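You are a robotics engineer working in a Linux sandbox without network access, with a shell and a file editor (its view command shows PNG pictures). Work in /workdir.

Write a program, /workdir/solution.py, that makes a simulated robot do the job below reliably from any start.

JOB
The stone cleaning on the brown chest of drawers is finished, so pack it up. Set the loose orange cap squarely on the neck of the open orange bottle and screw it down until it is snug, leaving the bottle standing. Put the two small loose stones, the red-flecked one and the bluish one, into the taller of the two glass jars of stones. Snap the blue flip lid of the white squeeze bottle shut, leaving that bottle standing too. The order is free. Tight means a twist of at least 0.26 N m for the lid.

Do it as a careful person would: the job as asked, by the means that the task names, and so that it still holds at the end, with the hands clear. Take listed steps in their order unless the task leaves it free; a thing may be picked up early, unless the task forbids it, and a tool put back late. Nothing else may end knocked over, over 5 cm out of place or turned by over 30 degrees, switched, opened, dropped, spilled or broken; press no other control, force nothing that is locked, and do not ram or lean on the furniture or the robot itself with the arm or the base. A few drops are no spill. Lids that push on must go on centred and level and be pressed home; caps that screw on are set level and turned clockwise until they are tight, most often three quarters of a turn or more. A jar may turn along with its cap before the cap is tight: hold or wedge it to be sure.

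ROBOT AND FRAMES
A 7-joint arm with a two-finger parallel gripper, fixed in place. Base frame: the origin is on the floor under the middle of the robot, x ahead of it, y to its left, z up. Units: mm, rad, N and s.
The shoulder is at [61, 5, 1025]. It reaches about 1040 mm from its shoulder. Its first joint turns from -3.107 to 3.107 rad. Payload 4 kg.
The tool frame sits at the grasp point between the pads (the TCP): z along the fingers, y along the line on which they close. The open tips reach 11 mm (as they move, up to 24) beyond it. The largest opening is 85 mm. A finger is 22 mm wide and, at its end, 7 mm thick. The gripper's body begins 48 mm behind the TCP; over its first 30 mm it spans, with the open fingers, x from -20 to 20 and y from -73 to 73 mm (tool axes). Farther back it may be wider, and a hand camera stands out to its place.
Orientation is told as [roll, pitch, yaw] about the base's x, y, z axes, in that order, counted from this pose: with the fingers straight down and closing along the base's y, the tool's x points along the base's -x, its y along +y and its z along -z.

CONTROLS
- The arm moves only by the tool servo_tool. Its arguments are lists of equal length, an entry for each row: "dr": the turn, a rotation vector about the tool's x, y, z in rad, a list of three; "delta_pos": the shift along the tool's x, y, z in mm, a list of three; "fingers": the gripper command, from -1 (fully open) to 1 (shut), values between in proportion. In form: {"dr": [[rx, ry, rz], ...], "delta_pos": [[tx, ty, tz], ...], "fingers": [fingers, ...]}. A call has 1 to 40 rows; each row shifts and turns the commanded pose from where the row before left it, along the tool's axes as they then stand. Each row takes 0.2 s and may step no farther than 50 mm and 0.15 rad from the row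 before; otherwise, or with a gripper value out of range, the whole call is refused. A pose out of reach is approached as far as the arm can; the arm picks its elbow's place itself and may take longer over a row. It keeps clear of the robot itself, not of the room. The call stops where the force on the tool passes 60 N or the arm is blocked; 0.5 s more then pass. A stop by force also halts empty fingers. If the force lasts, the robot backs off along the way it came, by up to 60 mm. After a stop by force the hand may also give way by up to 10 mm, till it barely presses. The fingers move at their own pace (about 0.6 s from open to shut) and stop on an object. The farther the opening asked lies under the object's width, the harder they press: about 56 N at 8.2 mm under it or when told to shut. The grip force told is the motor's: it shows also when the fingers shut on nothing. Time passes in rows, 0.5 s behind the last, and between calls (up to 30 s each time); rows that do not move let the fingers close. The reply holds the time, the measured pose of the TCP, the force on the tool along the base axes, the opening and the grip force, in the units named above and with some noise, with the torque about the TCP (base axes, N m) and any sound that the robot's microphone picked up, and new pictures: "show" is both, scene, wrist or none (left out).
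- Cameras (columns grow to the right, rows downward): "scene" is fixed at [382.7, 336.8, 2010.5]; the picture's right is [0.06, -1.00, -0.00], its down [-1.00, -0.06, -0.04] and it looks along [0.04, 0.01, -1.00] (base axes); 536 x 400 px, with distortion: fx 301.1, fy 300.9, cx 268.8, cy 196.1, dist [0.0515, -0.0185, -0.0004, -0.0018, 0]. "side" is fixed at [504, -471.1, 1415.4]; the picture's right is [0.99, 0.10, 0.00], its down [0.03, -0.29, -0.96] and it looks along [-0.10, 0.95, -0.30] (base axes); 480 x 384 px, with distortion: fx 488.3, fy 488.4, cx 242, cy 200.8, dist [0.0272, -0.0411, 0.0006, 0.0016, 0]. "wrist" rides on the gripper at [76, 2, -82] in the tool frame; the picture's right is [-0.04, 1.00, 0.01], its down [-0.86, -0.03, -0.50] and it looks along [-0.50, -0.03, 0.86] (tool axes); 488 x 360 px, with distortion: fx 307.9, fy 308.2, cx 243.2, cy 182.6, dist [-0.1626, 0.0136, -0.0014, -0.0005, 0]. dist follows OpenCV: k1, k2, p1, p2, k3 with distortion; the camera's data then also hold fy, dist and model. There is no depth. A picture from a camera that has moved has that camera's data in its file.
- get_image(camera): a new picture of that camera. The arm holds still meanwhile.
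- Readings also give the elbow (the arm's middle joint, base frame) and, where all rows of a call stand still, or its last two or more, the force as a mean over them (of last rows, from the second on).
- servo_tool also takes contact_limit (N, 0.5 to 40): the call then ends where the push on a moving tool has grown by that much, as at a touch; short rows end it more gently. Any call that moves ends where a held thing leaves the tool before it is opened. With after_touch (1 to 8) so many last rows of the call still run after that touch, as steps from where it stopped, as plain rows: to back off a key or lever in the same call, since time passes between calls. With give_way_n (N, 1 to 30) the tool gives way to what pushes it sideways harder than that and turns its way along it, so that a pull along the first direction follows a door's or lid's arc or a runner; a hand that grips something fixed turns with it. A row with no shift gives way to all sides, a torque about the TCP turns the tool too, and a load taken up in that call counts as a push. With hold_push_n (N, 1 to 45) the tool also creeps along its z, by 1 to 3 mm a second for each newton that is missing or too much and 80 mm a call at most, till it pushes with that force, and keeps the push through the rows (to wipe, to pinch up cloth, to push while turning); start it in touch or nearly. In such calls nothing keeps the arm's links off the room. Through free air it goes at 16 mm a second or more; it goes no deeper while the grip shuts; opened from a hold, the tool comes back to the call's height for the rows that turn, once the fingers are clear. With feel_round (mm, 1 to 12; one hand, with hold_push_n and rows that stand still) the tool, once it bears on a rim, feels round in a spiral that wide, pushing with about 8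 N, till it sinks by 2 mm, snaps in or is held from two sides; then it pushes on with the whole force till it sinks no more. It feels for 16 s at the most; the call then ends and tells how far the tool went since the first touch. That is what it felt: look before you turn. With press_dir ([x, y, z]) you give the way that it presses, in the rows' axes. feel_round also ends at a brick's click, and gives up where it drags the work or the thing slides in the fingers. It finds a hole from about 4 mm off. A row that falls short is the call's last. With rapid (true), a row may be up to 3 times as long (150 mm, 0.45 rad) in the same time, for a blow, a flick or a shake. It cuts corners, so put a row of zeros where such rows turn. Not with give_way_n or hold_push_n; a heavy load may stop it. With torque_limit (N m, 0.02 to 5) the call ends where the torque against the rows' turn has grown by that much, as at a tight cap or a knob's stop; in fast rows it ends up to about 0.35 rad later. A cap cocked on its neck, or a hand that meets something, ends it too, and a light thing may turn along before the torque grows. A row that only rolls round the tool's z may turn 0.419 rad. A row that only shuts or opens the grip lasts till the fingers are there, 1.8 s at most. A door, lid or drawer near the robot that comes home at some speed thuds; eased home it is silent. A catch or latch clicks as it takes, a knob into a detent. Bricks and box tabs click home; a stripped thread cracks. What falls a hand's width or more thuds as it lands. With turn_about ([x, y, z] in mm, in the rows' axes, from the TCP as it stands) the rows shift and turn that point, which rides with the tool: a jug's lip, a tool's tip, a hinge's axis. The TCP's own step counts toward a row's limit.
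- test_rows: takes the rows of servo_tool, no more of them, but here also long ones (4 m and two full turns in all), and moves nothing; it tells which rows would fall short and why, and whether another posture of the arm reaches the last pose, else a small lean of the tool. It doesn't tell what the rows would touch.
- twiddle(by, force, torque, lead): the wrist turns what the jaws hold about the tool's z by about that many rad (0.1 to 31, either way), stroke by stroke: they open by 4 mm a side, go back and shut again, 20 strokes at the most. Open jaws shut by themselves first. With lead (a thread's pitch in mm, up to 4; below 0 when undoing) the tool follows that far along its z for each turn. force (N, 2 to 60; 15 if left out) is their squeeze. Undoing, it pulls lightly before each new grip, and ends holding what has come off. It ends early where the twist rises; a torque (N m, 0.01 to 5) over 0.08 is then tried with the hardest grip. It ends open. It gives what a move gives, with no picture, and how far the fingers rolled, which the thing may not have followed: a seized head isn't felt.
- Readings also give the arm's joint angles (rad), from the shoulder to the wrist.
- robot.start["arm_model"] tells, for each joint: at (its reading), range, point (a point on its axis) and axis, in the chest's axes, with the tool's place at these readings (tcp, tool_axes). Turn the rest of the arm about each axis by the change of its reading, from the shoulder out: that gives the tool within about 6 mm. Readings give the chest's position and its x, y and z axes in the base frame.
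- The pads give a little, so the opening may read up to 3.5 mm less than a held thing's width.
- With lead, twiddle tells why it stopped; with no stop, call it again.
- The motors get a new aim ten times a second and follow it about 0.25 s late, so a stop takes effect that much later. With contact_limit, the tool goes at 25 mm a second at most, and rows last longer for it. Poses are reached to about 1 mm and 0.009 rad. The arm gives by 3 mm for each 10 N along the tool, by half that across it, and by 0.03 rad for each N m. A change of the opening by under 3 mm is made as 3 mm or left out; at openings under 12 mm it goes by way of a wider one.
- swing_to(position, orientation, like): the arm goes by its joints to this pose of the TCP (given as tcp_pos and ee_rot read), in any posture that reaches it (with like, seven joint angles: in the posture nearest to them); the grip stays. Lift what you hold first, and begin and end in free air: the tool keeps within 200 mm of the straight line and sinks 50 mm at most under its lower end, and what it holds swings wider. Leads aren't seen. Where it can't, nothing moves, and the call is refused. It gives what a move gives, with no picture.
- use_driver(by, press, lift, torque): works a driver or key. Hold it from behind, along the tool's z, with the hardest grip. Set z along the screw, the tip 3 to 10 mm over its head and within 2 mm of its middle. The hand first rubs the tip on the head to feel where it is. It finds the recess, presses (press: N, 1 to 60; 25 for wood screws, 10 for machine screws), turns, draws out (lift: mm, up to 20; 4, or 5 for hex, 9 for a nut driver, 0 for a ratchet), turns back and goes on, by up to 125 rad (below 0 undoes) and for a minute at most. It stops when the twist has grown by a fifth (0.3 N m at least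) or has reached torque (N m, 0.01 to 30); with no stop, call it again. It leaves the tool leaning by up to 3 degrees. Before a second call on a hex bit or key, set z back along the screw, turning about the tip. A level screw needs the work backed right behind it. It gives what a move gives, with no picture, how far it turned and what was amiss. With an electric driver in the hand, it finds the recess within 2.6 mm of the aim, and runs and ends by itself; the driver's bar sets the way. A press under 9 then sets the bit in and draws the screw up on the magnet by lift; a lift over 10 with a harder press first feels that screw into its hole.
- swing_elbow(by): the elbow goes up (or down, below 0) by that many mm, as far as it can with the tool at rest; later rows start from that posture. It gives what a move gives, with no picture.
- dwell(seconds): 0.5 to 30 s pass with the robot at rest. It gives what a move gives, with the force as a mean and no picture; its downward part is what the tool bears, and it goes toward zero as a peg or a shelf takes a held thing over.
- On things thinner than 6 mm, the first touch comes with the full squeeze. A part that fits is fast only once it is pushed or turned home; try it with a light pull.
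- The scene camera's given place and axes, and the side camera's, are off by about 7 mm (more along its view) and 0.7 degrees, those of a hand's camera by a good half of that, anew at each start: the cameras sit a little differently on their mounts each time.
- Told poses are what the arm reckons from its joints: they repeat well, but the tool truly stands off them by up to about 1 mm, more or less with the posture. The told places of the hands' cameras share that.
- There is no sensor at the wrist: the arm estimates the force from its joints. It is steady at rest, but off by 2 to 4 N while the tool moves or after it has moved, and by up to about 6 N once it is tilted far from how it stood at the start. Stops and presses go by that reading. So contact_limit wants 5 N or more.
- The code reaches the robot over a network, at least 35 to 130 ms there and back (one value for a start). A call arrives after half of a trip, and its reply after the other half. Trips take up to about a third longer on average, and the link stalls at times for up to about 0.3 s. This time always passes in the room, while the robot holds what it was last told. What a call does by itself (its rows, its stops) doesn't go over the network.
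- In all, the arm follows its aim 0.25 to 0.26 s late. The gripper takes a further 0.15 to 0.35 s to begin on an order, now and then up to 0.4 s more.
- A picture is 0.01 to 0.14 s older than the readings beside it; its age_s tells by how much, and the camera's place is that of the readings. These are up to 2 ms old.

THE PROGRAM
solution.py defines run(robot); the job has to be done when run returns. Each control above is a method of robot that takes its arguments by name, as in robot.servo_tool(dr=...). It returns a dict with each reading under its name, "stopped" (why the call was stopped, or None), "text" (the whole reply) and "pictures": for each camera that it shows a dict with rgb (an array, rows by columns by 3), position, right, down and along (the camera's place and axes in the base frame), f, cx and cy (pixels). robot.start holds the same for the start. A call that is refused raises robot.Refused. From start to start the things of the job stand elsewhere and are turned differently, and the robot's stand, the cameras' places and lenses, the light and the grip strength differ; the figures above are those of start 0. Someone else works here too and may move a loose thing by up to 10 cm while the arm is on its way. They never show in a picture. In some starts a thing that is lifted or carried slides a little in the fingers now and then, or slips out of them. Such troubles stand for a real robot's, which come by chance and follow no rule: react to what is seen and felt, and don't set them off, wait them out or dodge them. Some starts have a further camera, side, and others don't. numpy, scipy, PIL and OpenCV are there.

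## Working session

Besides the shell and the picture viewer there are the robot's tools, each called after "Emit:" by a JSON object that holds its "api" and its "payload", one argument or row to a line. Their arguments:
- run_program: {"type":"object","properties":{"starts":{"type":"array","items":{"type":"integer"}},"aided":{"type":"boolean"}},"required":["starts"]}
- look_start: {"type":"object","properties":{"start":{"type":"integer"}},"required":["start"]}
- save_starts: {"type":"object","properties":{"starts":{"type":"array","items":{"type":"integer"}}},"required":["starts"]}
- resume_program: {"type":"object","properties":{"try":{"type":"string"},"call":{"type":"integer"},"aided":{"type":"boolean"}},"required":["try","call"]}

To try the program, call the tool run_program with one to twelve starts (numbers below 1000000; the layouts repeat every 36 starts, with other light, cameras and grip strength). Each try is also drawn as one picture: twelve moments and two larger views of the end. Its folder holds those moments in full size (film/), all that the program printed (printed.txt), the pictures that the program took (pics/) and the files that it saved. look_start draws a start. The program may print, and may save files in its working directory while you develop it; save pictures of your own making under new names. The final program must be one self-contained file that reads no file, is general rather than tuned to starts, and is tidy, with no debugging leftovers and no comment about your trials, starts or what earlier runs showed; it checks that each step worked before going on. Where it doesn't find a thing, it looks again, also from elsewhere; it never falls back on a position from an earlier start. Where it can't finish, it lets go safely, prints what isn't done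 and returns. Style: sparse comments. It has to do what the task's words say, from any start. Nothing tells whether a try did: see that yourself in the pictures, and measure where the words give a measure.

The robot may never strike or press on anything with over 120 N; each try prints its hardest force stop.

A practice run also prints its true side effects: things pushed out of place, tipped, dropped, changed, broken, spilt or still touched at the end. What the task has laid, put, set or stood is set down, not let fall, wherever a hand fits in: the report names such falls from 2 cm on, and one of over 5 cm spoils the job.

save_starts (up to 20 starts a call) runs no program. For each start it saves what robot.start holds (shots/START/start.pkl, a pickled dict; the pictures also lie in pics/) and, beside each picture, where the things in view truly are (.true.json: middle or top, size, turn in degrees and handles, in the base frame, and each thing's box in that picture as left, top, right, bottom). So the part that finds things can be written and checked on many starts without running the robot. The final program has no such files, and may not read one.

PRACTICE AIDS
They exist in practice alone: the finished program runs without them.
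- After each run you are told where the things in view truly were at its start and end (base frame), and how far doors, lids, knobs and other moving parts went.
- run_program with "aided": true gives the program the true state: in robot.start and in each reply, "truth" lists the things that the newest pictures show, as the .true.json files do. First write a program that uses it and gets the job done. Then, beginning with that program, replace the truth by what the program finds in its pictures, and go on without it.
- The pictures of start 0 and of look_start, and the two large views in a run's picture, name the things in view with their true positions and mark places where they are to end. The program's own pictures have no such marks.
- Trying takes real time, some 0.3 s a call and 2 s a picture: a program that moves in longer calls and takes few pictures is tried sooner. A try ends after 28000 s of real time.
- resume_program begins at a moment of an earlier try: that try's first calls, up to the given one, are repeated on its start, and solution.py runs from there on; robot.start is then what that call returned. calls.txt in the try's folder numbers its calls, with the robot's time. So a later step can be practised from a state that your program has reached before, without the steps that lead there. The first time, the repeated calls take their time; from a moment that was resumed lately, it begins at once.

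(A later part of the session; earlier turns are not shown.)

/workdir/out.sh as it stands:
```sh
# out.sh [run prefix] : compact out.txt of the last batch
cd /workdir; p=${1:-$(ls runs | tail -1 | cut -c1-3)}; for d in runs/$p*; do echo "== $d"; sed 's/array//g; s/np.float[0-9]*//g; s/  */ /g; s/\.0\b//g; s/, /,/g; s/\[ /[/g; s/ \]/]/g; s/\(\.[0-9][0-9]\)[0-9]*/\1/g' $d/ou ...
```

```bash
cd /workdir && cat > o2.sh <<'E'
cd /workdir; sh out.sh $1 | grep -v '^# \[\|strokes\|# mouth\|# cap\|# width\|# stone\|@ held\|@ z\|@ err\|# heard\|# lid\|# touch\|# drop' | sed 's/np.int64//g; s/^\(# plan ...\)[^,]*\(.*\),\[.*/\1\2/'
E
sh o2.sh
```

```text
== runs/018_start1
# plan ora,-0.2,0,0,34
# seat [0. 0.] [0.02 -0.01 -0.09]
@ bottle [545,261,871] -147 0 cap [545,262,982] -156 0
# lags 16 [1 2 1 1 2 3 -1 -1 0 -1 1 -2 -1 -1 7 10]
# back -9.16
@ bottle [547,260,871] -143 0 cap [547,260,980] -55 0
# spin P1: -0.07+-0.08 z-0.7 P15: 0.08+-0.09 z-1.4 P28: 0.20+-0.12 z-22.2 back -0.12 G 36.3
@ bottle [551,255,871] -84 0 cap [551,255,979] -3 0
# slip 18:0 25:0 30:-0.1 36:0 42:0 49:0 54:0
@ bottle [552,255,871] -84 0 cap [552,255,979] -3 0
# plan red,0,0,0,24.83
@ JAR k0.99 [-13. -5. 10.] to [[-13.,-5.,10.]] stack [-1,1,0,1,-4,0,1,2,0,-2,-5,0,0,-1,0,1,0,0]
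# plan blu,-0.24,0,0,18
@ JAR k0.99 [9. 7. 9.] to [[-39.,-13.,-149.],[9.,7.,9.]] stack [-1,2,0,2,-4,0,1,2,0,-2,-5,0,0,-1,0,1,0,0]
# flap 0.89 15.07 14
@ lid 11.9 [849,341,846] -93 0
# press [1.1 0. -1.] [1.1 0. -1.] [-1.5 -0.1 3.9] 
@ lid 6 [849,342,846] -94 0
TROUBLE flip lid the lid did not click
== runs/018_start11
# plan ora,-0.5,0,0,33.77
# seat [0. 0.] [0.29 -0.12 -0.19]
@ bottle [406,-624,892] 8 0 cap [406,-624,1007] 172 0
# lags 16 [2 1 0 2 0 -1 2 0 -3 3 0 -2 2 0 -1 11]
# back 8.02
@ bottle [408,-622,892] 1 0 cap [408,-622,1005] -88 0
# spin P1: 0.04+-0.12 z-0.3 P15: 0.12+-0.11 z-6.9 P28: 0.30+-0.15 z-9.9 back 0.06 G 82
@ bottle [422,-626,892] 28 0 cap [421,-626,1008] -38 1
# slip 19:0.3 25:0 30:0.1 36:0.1 1:0 2:-0.5 3:-0.9
@ bottle [423,-627,892] 26 0 cap [423,-626,1007] -36 0
# plan red,0,0,0,30
@ JAR k1.01 [8. 13. 11.] to [[8.,13.,11.]] stack [-1,2,0,0,-4,0,1,2,0,-3,-5,0,0,-1,0,1,0,0]
# plan blu,0,0,0,18
@ JAR k1.01 [-15. 40. -152.] to [[28.,30.,-60.],[-15.,40.,-152.]] stack [-3,-1,0,0,-4,0,0,1,0,-3,-5,0,0,-1,0,1,0,0]
# flap 0.89 19.09 14
@ lid 9.7 [256,-826,866] 163 0
# press [-0.3 -1.1 -0.6] [-0.3 -1.1 -0.6] [-0.6 -0.9 4.2] 
@ lid 5.9 [256,-826,866] 163 0
TROUBLE flip lid the lid did not click
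== runs/018_start17
# plan ora,-0.1,0,0,20.62
# seat [0. 0.] [0.08 0.58 -3.98]
@ bottle [272,-502,892] 107 0 cap [272,-502,1006] 123 0
# lags 16 [0 1 0 1 1 2 0 -1 -2 -1 1 0 -1 -1 5 18]
# back -8.02
@ bottle [271,-502,892] 112 0 cap [272,-502,1004] -128 0
# spin P1: -0.10+-0.09 z-1 P15: 0.01+-0.06 z-2.5 P28: 0.14+-0.08 z-3.5 back -0.08 G 68.6
@ bottle [267,-507,892] 124 0 cap [267,-507,1004] -130 0
# slip 18:0.2 25:0.3 31:0.4 36:0.4 42:0.4 48:0.5 54:0.5
@ bottle [266,-507,892] 124 0 cap [266,-507,1003] -130 0
# plan red,-0.48,0,0,18
@ JAR k1.00 [-5. 0. 11.] to [[-5.,0.,11.]] stack [-1,1,0,2,-4,0,1,3,0,-2,-5,0,1,-1,0,1,1,0]
# plan blu,-0.56,0,0,14
@ JAR k1.00 [-2. 1. 10.] to [[37.,10.,-153.],[-2.,1.,10.]] stack [-1,2,0,0,-3,0,0,2,0,-5,-4,0,1,-1,0,1,1,0]
# flap 0.75 22.09 14
@ lid 10.8 [353,-762,874] 177 0
# press [-0.3 0.6 -3.6] [0.12 -0.04 -12.] [0.5 0.5 10.7] click
@ lid -0 [353,-762,874] 177 0
== runs/018_start3
# plan ora,-0.1,0,0,19.54
# seat [-1.1 0.] [-1.24 -0.11 1.51]
@ bottle [494,333,871] -142 0 cap [494,333,981] -160 0
# lags 17 [1 2 -1 -1 0 -1 -2 -2 1 3 0 -1 -1 2 -2 3 21]
# back -4.58
@ bottle [494,334,871] -138 0 cap [494,334,978] -65 0
# spin P1: -0.03+-0.07 z-1.1 P15: 0.18+-0.08 z-3.9 P28: 0.30+-0.13 z-5.9 back -0.04 G 39.1
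@ bottle [496,334,871] -121 0 cap [496,334,982] -62 0
# slip 19:0.8 24:0.8 30:0.9 36:0.9 43:0.9 48:1 55:1.1
@ bottle [496,334,871] -121 0 cap [496,334,981] -63 0
# plan red,-0.56,0,0,6
TROUBLE red-flecked stone the hand met something: None
# plan blu,0,0,0,26
@ JAR k0.97 [14. -40. -93.] to [[14.,-40.,-93.]] stack [-1,3,0,1,-3,0,1,3,0,-2,-3,0,0,-1,0,1,0,0]
# flap 0.75 15.13 14
@ lid 14.3 [706,471,847] -84 0
# press [0.7 0. -4.4] [-1. -0.54 -24.] [-0.5 1. 19.4] click
@ lid -0 [706,471,847] -84 0
== runs/018_start8
# plan ora,0,0,0,24.83
# seat [0.55 0.95] [0.06 0.53 1.58]
@ bottle [551,304,875] 158 0 cap [550,304,988] 70 0
# lags 17 [1 1 -1 1 1 1 1 5 3 0 0 2 1 3 3 6 21]
# back -4.58
@ bottle [551,305,875] 161 0 cap [551,304,985] 164 0
# spin P1: 0.02+-0.08 z-0.5 P15: 0.14+-0.09 z-4 P28: 0.35+-0.07 z-5.4 back -0.07 G 42.2
@ bottle [549,301,875] 158 0 cap [549,301,985] 162 0
# slip 18:0 24:0 31:0.1 36:0.1 43:0.1 48:0.2 55:0.3
@ bottle [549,301,875] 159 0 cap [549,301,985] 163 0
# plan red,-0.32,0,0,18
@ JAR k1.00 [-2. 3. 10.] to [[-2.,3.,10.]] stack [-1,2,0,1,-4,0,1,2,0,-3,-5,0,0,-1,0,1,0,0]
# plan blu,-0.32,0,0,14.49
@ JAR k1.00 [-0. -2. 9.] to [[39.,-4.,-151.],[-0.,-2.,9.]] stack [-2,1,0,0,-4,0,1,2,0,-3,-5,0,0,-1,0,1,0,0]
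# flap 0.75 19.01 14
@ lid 10.5 [846,365,856] -94 0
# press [0. 0. 0.] [0. 0. 0.] [1.2 0.9 1.4] click
@ lid -0 [846,365,856] -94 0
```

```bash
cd /workdir && wc -l src/* && cat build.sh out.sh o2.sh ed.py
```

```text
  169 src/10_geom.py
  130 src/20_arm.py
   70 src/25_top.py
   30 src/27_room.py
   81 src/30_calib.py
   44 src/35_map.py
  223 src/40_find.py
   55 src/45_scene.py
  126 src/50_move.py
  406 src/60_job.py
   22 src/e1.py
   23 src/e2.py
   22 src/e3.py
   19 src/e4.py
   37 src/e5.py
   71 src/e6.py
   10 src/e7.py
   22 src/e8.py
   14 src/e9.py
   70 src/x_base.py
   58 src/x_log.py
 1702 total
cd /workdir; cat src/[0-9]*.py src/x_log.py > solution.py; python3 -m py_compile solution.py
# out.sh [run prefix] : compact out.txt of the last batch
cd /workdir; p=${1:-$(ls runs | tail -1 | cut -c1-3)}; for d in runs/$p*; do echo "== $d"; sed 's/array//g; s/np.float[0-9]*//g; s/  */ /g; s/\.0\b//g; s/, /,/g; s/\[ /[/g; s/ \]/]/g; s/\(\.[0-9][0-9]\)[0-9]*/\1/g' $d/out.txt | tr -d "'()" | cut -c1-220; done
cd /workdir; sh out.sh $1 | grep -v '^# \[\|strokes\|# mouth\|# cap\|# width\|# stone\|@ held\|@ z\|@ err\|# heard\|# lid\|# touch\|# drop' | sed 's/np.int64//g; s/^\(# plan ...\)[^,]*\(.*\),\[.*/\1\2/'
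def sub(f,a,b):
    import glob; f=glob.glob('/workdir/src/'+f+'*')[0]
    s=open(f).read(); assert a in s,(f,a); open(f,'w').write(s.replace(a,b))
def between(f,a,b,new):
    import glob; f=glob.glob('/workdir/src/'+f+'*')[0]
    s=open(f).read(); i=s.index(a); j=s.index(b,i) if b else len(s); open(f,'w').write(s[:i]+new+s[j:])
```

```bash
cd /workdir && cat src/00* src/10_geom.py src/20_arm.py
```

```text
"""Cap the orange bottle, put the two loose stones into the tall jar and snap the flip lid shut."""
import functools
import itertools

import cv2
import numpy as np
from scipy import ndimage, optimize
from scipy.spatial.transform import Rotation

UP = np.array([0.0, 0.0, 1.0])
DOWN = np.diag([-1.0, 1.0, -1.0])
OPEN = 85.0
JAR_HEIGHTS = 4.13, 3.45  # of the tall and the short jar, in radii
RED_STONE, BLUE_STONE, CAP = "red-flecked stone", "bluish stone", "orange cap"
JAR, BOTTLE, LID = "tall jar", "orange bottle", "flip lid"


class Trouble(Exception):
    """A step did not work; it may be tried again."""


# ---------------------------------------------------------------- geometry

def norm(v):
    return np.linalg.norm(v, axis=-1)


def unit(v):
    v = np.asarray(v, float)
    return v / np.maximum(norm(v), 1e-9)[..., None]


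def rot(vector):
    return cv2.Rodrigues(np.asarray(vector, float))[0]


def rotvec(matrix):
    return Rotation.from_matrix(matrix).as_rotvec()


def wrap(angle):
    return (angle + np.pi) % (2 * np.pi) - np.pi


def heading(angle):
    return np.stack([np.cos(angle), np.sin(angle), np.zeros_like(angle)], -1)


def bearing(v):
    return np.arctan2(v[..., 1], v[..., 0])


def around(count):
    return np.arange(count) * 2 * np.pi / count


def at_height(point, z):
    return np.array([point[0], point[1], z], float)


def tool_axes(yaw, pitch=0.0, roll=0.0):
    """Fingers down, the hand camera towards `yaw`; a positive pitch swings the tips that way."""
    angles = np.stack(np.broadcast_arrays(yaw + np.pi, pitch + np.pi, roll), -1)
    return Rotation.from_euler("ZYX", angles).as_matrix()


def tip_reach(width):
    """How far the finger tips lie beyond the TCP at this opening."""
    return np.sqrt(57.5 ** 2 - (width / 2 - 5.7) ** 2) - 33.2


def finger_boxes(width):
    tip, y = tip_reach(width), width / 2
    boxes = [((-11, 11), (y, y + 7.5), (tip - 38, tip)),
             ((-19.5, 19.5), (y, y + 16), (tip - 58, tip - 38)),
             ((-14, 14), (y, y + 32), (tip - 66, tip - 44)),
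             ((-19.5, 19.5), (0.3 * y, y + 14), (-75, tip - 56)),
             ((-14, 14), (y, 46 + 0.66 * y), (-75, tip - 58)),
             ((-19.5, 19.5), (0, 63 + 0.25 * y), (-95, -60))]
    return boxes + [(xs, (-ys[1], -ys[0]), zs) for xs, ys, zs in boxes]


def box_points(box, step):
    axes = [np.linspace(lo, hi, int(np.ceil((hi - lo) / step)) + 1) for lo, hi in box]
    grid = np.stack(np.meshgrid(*axes, indexing="ij"), -1)
    shell = np.ones(grid.shape[:3], bool)
    shell[1:-1, 1:-1, 1:-1] = False
    return grid[shell]


@functools.cache
def hand_points(width):
    """Points on the surface of the fingers, the hand's fittings and the wrist, in the tool frame."""
    fittings = [((62, 103), (-21, 21), (-112, -70)), ((40, 62), (-15, 15), (-122, -95)),
                ((-57, -38), (-21, 21), (-120, -76)), ((40, 82), (-46, 46), (-162, -133))]
    tube = [heading(around(14)) * (39 if z > -250 else 48) + UP * z for z in range(-85, -370, -25)]
    return np.vstack([box_points(b, 22) for b in finger_boxes(width) + fittings] + tube)


class View:
    """A picture with its camera; the columns of `axes` are right, down and along."""

    def __init__(self, picture):
        self.rgb = np.ascontiguousarray(picture["rgb"], np.uint8)
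        self.told_eye = np.array(picture["position"], float)
        self.told_axes = Rotation.from_matrix(
            np.column_stack([picture["right"], picture["down"], picture["along"]])).as_matrix()
        self.eye, self.axes = self.told_eye, self.told_axes
        self.focal = np.array([picture["f"], picture.get("fy", picture["f"])], float)
        self.centre = np.array([picture["cx"], picture["cy"]], float)
        self.dist = np.array(picture.get("dist", np.zeros(5)), float)
        self.size = np.array(self.rgb.shape[1::-1])
        self.usable = np.ones(self.rgb.shape[:2], bool)

    def correct(self, mount):
        self.eye = self.told_eye + self.told_axes @ mount[:3]
        self.axes = self.told_axes @ rot(mount[3:])

    def distort(self, x, y):
        k1, k2, p1, p2, k3 = self.dist
        r2 = np.minimum(x * x + y * y, 3.0)
        gain = 1 + r2 * (k1 + r2 * (k2 + r2 * k3))
        return (x * gain + 2 * p1 * x * y + p2 * (r2 + 2 * x * x),
                y * gain + 2 * p2 * x * y + p1 * (r2 + 2 * y * y))

    def project(self, points):
        local = (np.asarray(points) - self.eye) @ self.axes
        depth = np.maximum(local[..., 2], 1e-3)
        x, y = local[..., 0] / depth, local[..., 1] / depth
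        pixels = np.stack(self.distort(x, y), -1) * self.focal + self.centre
        return np.where((x * x + y * y < 1.9)[..., None], pixels, -1e3)

    def rays(self, pixels):
        """Directions of these pixels in the camera's own axes."""
        seen = (np.asarray(pixels, float) - self.centre) / self.focal
        flat = seen.copy()
        for _ in range(25):
            flat = np.clip(flat + seen - np.stack(self.distort(flat[..., 0], flat[..., 1]), -1), -2, 2)
        return unit(np.concatenate([flat, np.ones_like(flat[..., :1])], -1))

    def on_level(self, pixels, z):
        rays = self.rays(pixels) @ self.axes.T
        return self.eye + rays * ((z - self.eye[2]) / np.minimum(rays[..., 2:], -1e-3))

    def sample(self, image, points):
        """The image's values where these points show; 0 outside of it."""
        pixels = self.project(points).astype(np.float32)
        grid = pixels.reshape(-1, pixels.shape[-2] if pixels.ndim > 1 else 1, 2)
        values = cv2.remap(np.asarray(image, np.float32), grid, None, cv2.INTER_LINEAR)
        return values.reshape(pixels.shape[:-1] + image.shape[2:])

    def sees(self, points):
        return self.sample(self.usable, points) > 0.99

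    def cover(self, points):
        """Mask of the convex outline of these points."""
        mask = np.zeros(self.rgb.shape[:2], np.uint8)
        pixels = self.project(points)
        pixels = pixels[pixels[:, 0] > -999]
        if len(pixels):
            cv2.fillConvexPoly(mask, cv2.convexHull(np.round(pixels).astype(np.int32)), 1)
        return mask > 0

    def mask_fingers(self, position, axes, width):
        for box in finger_boxes(width):
            grown = [(lo - 5, hi + 5) for lo, hi in box]
            self.usable &= ~self.cover(position + box_points(grown, 10) @ axes.T)


# ---------------------------------------------------------------- the arm

class Arm:
    """Readings, the commanded pose, and a simple elbow-up model of the joints."""

    LOWEST = np.array([-2.2, 0.05, -1, 0.3, -2.0, 0.3, -3.0])
    HIGHEST = np.array([2.2, 2.0, 1, 2.47, 2.0, 1.97, 3.0])

    def __init__(self, robot):
        self.robot = robot
        model = robot.start["arm_model"]
        points = np.array(model["point"])
        self.shoulder = at_height(points[0], points[1][2]) + robot.start["chest position"]
        self.upper, self.fore = norm(points[3] - points[1]), norm(points[5] - points[3])
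        self.hand = norm(np.array(model["tcp"]) - points[5])
        self.read(robot.start)
        self.aim = self.pose
        self.opening = min(self.width, OPEN)
        camera = View(robot.start["pictures"]["wrist"])
        self.camera_at = (camera.eye - self.position) @ self.axes
        self.camera_axes = self.axes.T @ camera.axes

    def read(self, reply):
        self.reply = reply
        self.position = np.array(reply["tcp_pos"], float)
        self.axes = Rotation.from_euler("xyz", reply["ee_rot"]).as_matrix() @ DOWN
        self.pose = self.position, self.axes
        self.force = np.array(reply.get("mean force", reply["ft_force"]), float)
        self.moment = np.array(reply["moment"], float)
        self.width = float(reply["grip_width"])
        self.joints = np.array(reply["joint angles"], float)
        self.stopped = reply["stopped"]
        self.fell_short = "out of reach" in reply["text"]
        self.heard = str(reply.get("heard", ""))

    def posture(self, position, axes):
        """The joint angles for one pose or many."""
        wrist = position - self.hand * axes[..., 2] - self.shoulder
        a, b = self.upper, self.fore
        span = np.clip(norm(wrist), a - b + 1, a + b - 0.01)
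        elbow = np.pi - np.arccos((a * a + b * b - span * span) / (2 * a * b))
        lift = np.arccos(unit(wrist)[..., 2]) - np.arccos((a * a + span * span - b * b) / (2 * a * span))
        out, slope = heading(bearing(wrist)), np.asarray(lift + elbow)[..., None]
        fore, side = out * np.sin(slope) + UP * np.cos(slope), np.cross(UP, out)
        m = np.stack([np.cross(side, fore), side, fore], -2) @ axes
        return np.stack([bearing(wrist), lift, 0 * lift, elbow, -np.arctan2(m[..., 1, 2], m[..., 0, 2]),
                         np.arccos(np.clip(m[..., 2, 2], -1, 1)), np.arctan2(m[..., 2, 1], m[..., 2, 0])], -1)

    def pose_of(self, q):
        upper = rot(UP * q[0]) @ rot([0, q[1], 0])
        fore = upper @ rot([0, q[3], 0])
        axes = fore @ rot(-UP * q[4]) @ rot([0, q[5], 0]) @ rot(UP * (np.pi - q[6]))
        return self.shoulder + self.upper * upper[:, 2] + self.fore * fore[:, 2] + self.hand * axes[:, 2], axes

    def reaches(self, position, axes, spare=0.0):
        q = self.posture(position, axes)
        return np.all((q > self.LOWEST + spare) & (q < self.HIGHEST - spare), -1)

    def eased(self, position, axes):
        """This pose, with the tool leant just as far as it takes to reach it; or None."""
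        leans = np.outer(np.arange(0, 1.2, 0.03), [1, -1]).reshape(-1, 1)
        leant = Rotation.from_rotvec(leans * unit(np.cross(position - self.shoulder, UP))).as_matrix() @ axes
        good = np.flatnonzero(self.reaches(position, leant))
        return (position, leant[good[0]]) if len(good) else None

    def move(self, poses, step=40.0, turn=0.14, opening=None, rest=0, **options):
        """Go through these poses in straight legs; tell whether the last one was reached."""
        if opening is not None:
            self.opening = float(np.clip(opening, 0, OPEN))
        shifts, turns = [], []
        position, axes = self.aim
        for target, target_axes in poses:
            swing = rotvec(axes.T @ target_axes)
            count = int(np.ceil(max(norm(target - position) / step, norm(swing) / turn, 1e-6)))
            for i in range(count):
                shifts.append(((target - position) @ axes @ rot(swing * i / count) / count).tolist())
                turns.append((swing / count).tolist())
            position, axes = target, target_axes
        shifts += [[0.0] * 3] * rest
        turns += [[0.0] * 3] * rest
        for i in range(0, len(shifts), 40):
            fingers = [1 - 2 * self.opening / OPEN] * len(shifts[i:i + 40])
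            self.read(self.robot.servo_tool(dr=turns[i:i + 40], delta_pos=shifts[i:i + 40],
                                            fingers=fingers, **options))
            if self.stopped or self.fell_short:
                self.aim = self.pose
                return False
        self.aim = position, axes
        return True

    def shift(self, offset, **options):
        return self.move([(self.aim[0] + offset, self.aim[1])], **options)

    def grip(self, opening, rest=1):
        self.move([], opening=opening, rest=rest)

    def settle(self):
        """In free air: take the measured pose as the commanded one."""
        self.move([], rest=1)
        self.aim = self.pose

    def bear_down(self, force, sink=np.inf):
        """From a touch, push down or ease off to this force without drifting aside; end early at a click or a slip."""
        start = self.position + 24 * self.axes[:, 2]
        for _ in range(24):
            lack = force - self.force[2]
            drift = self.position + 24 * self.axes[:, 2] - start
            if abs(lack) < 2 or drift[2] < -sink:
                break
            if not self.shift(-at_height(drift, np.clip(0.4 * lack, -9, 4)), step=3) or "click" in self.heard:
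                break

    def swing(self, position, axes):
        """Go by the joints into the elbow-up posture; tell whether the arm found a way."""
        try:
            self.read(self.robot.swing_to(position=position.tolist(), like=self.posture(position, axes).tolist(),
                                          orientation=Rotation.from_matrix(axes @ DOWN).as_euler("xyz").tolist()))
        except self.robot.Refused:
            return False
        self.aim = self.pose if self.stopped else (position, axes)
        return not self.stopped

    def camera_poses(self, eyes, target, yaws, nod):
        """The tool's poses that have the camera at `eyes` see `target` by `nod` above the picture's middle."""
        along = unit(target - eyes)
        right = unit(np.cross(along, heading(yaws)))
        axes = np.stack([right, np.cross(along, right), along], -1) @ rot([-nod, 0, 0]) @ self.camera_axes.T
        return eyes - axes @ self.camera_at, axes

cat: 'src/00*': No such file or directory
```

```bash
cd /workdir && cat src/45_scene.py src/50_move.py
```

```text
class Scene:
    """Where the things of the job are, and how high the rest may reach."""

    def __init__(self, views, top):
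        self.top, self.views = top, list(views)
        self.jars = find_jars(views, top)
        self.mouth = find_bottle(views, top)
        self.lid = find_lid(views, top)
        self.small = find_small(views, top, self.jars)

    def heights(self, grid, without):
        def near(place, radius):
            return norm(grid[..., :2] - place[:2]) < radius

        def shows(kind, level, height=0.0):
            return share(self.views, kind, grid + UP * height, steepness) > level

        top, inside = self.top, self.top.holds(grid, 10)
        taken = ~shows("bare", 0.45) & inside
        for place in self.small.values():
            taken &= ~near(place, 25)
        for jar in self.jars:
            taken &= ~near(jar, jar[3] + 10)
        taken = ndimage.binary_fill_holes(morph(taken, cv2.MORPH_OPEN, 2))
        taken |= morph(taken, cv2.MORPH_DILATE, 3) & ~inside
        heights = taken * ceiling(top, grid)
        grey = morph(shows("grey", 0.6) & taken, cv2.MORPH_OPEN, 4)
        heights[taken & ~grey & morph(shows("red", 0.55, 15), cv2.MORPH_DILATE, 3)] = 40
        posts = [(place, 19, 24) for name, place in self.small.items() if name not in without]
        posts += [(jar, jar[3], tall * jar[3]) for jar, tall in zip(self.jars, JAR_HEIGHTS)][JAR in without:]
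        warm = shows("warm", 0.5, 40) & taken
        if self.lid is not None:
            low = near(self.lid, 65) | near(self.lid, 300) & ~morph(grey, cv2.MORPH_DILATE, 7)
            heights[low] = np.minimum(heights[low], 0.205 * top.z)
            posts += [(self.lid, 45, self.lid[2] + 55 - top.z)] * (LID not in without)
            warm &= ~near(self.lid, 300)
        if self.mouth is not None:
            height = self.mouth[2] - top.z
            heights[taken & near(self.mouth, 65)] = height - 30
            posts += [(self.mouth, 22, height + 24), (self.mouth, 30, height - 10)] * (BOTTLE not in without)
            warm &= ~near(self.mouth, 65)
        urn = largest(morph(warm, cv2.MORPH_OPEN, 3))
        if urn.any():
            centre, radius = cv2.minEnclosingCircle(grid[urn][:, :2].astype(np.float32))
            if 40 < radius < 75:
                heights[taken & ~morph(grey, cv2.MORPH_DILATE, 2) & near(centre, radius + 15)] = 0.18 * top.z
                posts += [(centre, radius, 0.18 * top.z), (centre, 36, 0.24 * top.z)]
        for place, radius, height in posts:
            heights = np.maximum(heights, height * near(place, radius))
        return heights

    def room(self, *without):
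        return Room(self.top, lambda grid: self.heights(grid, without))


# ---------------------------------------------------------------- moving and looking

class Looker:
    """Takes the hand about above the chest, and pictures with it."""

    def __init__(self, robot):
        self.robot = robot
        self.arm = Arm(robot)
        self.calibration = Calibration()
        self.top = self.room = None

    def route(self, poses, straight=0.0):
        """Poses along the way that the joints would take, or nearer to the straight line."""
        arm, path = self.arm, []
        for first, last in zip(poses, poses[1:]):
            a, b = arm.posture(*first), arm.posture(*last)
            count = int(np.abs((a - b) * [3, 3, 0, 2, 1, 1, 0.6]).max() / 0.2) + 2
            for t in np.linspace(0, 1, count + 1)[1:-1]:
                position, axes = arm.pose_of(a + (b - a) * t)
                line = first[0] + (last[0] - first[0]) * t
                path.append(arm.eased(position + (line - position) * straight, axes) or (position, axes))
            path.append(last)
        return path

    def travel(self, pose, **options):
        arm, body = self.arm, hand_points(self.arm.opening)
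        need = min(25, self.room.clearance([arm.aim, pose], body) - 5)
        for lift, straight in itertools.product((0, 40, 80, 130, 190), (0.0, 1.0)):
            via = [arm.eased(position + UP * lift, axes) for position, axes in (arm.aim, pose) if lift]
            path = self.route([arm.aim] + [p for p in via if p] + [pose], straight)
            if self.room.clearance(path, body) >= need:
                break
        else:
            raise Trouble("the hand has no free way")
        arrived = arm.move(path, **options)
        if arm.stopped:
            raise Trouble("the arm was stopped on its way: " + str(arm.stopped))
        if not arrived or abs(arm.joints[2]) > 0.3 and self.room.clearance([pose], body) > 24:
            if not arm.swing(*pose) and not arrived:
                raise Trouble("the arm fell short")

    def viewpoint(self, eye, target, spin):
        """The easy and free pose that comes nearest to seeing `target` from `eye`."""
        arm, body = self.arm, hand_points(self.arm.opening)
        steps = np.arange(-10, 11) * (20 + 1.5 * np.abs(np.arange(-10, 11)))
        tries = np.stack(np.meshgrid(steps, steps, [-80, -40, 0, 40, 90, 150], around(16)), -1).reshape(-1, 4)
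        found = []
        for nod in (0.12, 0.3, -0.05):
            positions, axes = arm.camera_poses(eye + tries[:, :3], target, tries[:, 3], nod)
            q = arm.posture(positions, axes)
            good = (arm.reaches(positions, axes, 0.04) & (q[:, 1] > 0.22) & (np.abs(q[:, 0]) < 1.6)
                    & (np.abs(q[:, 6]) < 2.2) & (axes[:, 2, 2] < -0.45))
            cost = (norm(tries[:, :3] * [1, 1, 0.6]) / 25 + 0.5 * np.abs(q[:, 6] - spin)
                    + 0.4 * norm(q - arm.joints) + 6 * abs(nod - 0.12))
            found += zip(cost[good], positions[good], axes[good])
        for _, position, axes in sorted(found, key=lambda f: f[0]):
            if self.room.clearance([(position, axes)], body) > 29:
                return position, axes
        raise Trouble("no place to look from")

    def snap(self):
        """A picture of the hand camera from where it is."""
        self.arm.move([], rest=1, show="wrist")
        view = View(self.arm.reply["pictures"]["wrist"])
        view.correct(self.calibration.mount)
        view.mask_fingers(*self.arm.pose, self.arm.width)
        classify(view, self.top)
        return view

    def tour(self, sights):
        """Pictures of (eye, target, wrist angle); those that can't be had are left out."""
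        views = []
        for sight in sights:
            try:
                self.travel(self.viewpoint(*sight))
            except Trouble as trouble:
                print("#", trouble)
                if self.arm.stopped:
                    raise
                continue
            views.append(self.snap())
        if len(views) < min(2, len(sights)):
            raise Trouble("too few pictures")
        return views

    def circle(self, point, height, radius=85):
        """Pictures of a point from four sides, the last from nearly above."""
        away = unit(at_height(point - self.arm.shoulder, 0))
        return self.tour([(point + (away * u + np.cross(UP, away) * w) * radius + UP * height, point, 0)
                          for u, w in ((-0.3, 1), (-1, 0), (-0.3, -1), (0.2, 0))])

    def calibrate(self, views):
        for view in views:
            self.calibration.add(view)
        self.calibration.solve()

    def get_ready(self):
        """Rise into the elbow-up posture and find the level of the chest's top."""
        arm = self.arm
        if arm.position[2] < 1250:
            arm.move([(at_height(arm.position, 1250), arm.axes)])
        scene = View(self.robot.start["pictures"]["scene"])
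        top = self.top = rough_top(scene, arm.shoulder)
        self.room = Room(top, lambda points: ceiling(top, points) * 1.4)
        out = bearing(arm.position - arm.shoulder)
        spin = np.clip(arm.posture(*arm.pose)[6], -2, 2)
        for turned, z, distance in itertools.product((1, 0.5, 0), (1260, 1235), (440, 400, 470)):
            if arm.swing(at_height(arm.shoulder + heading(out) * distance, z), tool_axes(out + spin * turned)):
                break
        near = np.clip(top.local(arm.shoulder)[0], -200, 100)
        views = self.tour([(top.point([near + along, back, 590]), top.point([0.5 * near, 0, 0]), turn * np.sign(spin))
                           for along, back, turn in ((-160, -60, 1.6), (0, -140, 0.5), (0, 20, -0.5), (160, -60, -1.6))])
        self.calibrate(views)
        z = top_height(views, top)
        self.top = Top(scene.on_level(scene.project(top.grid(10.0).reshape(-1, 3)), z), z, arm.shoulder)
        self.room = Room(self.top, lambda points: ceiling(self.top, points))
        return views

    def overview(self, shift=0.0):
        top = self.top
        stops = [(along, -0.9) for along in (0.65, 0.3, -0.05, -0.4, -0.75)]
        stops += [(along, 0.25) for along in (-0.95, -0.65, -0.35, -0.05, 0.25, 0.6)]
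        return self.tour([(top.point([along * top.half[0] + shift, back * top.half[1], 0.6 * top.z]),
                           top.point([0.85 * along * top.half[0], 0, 0]), 0) for along, back in stops])
```

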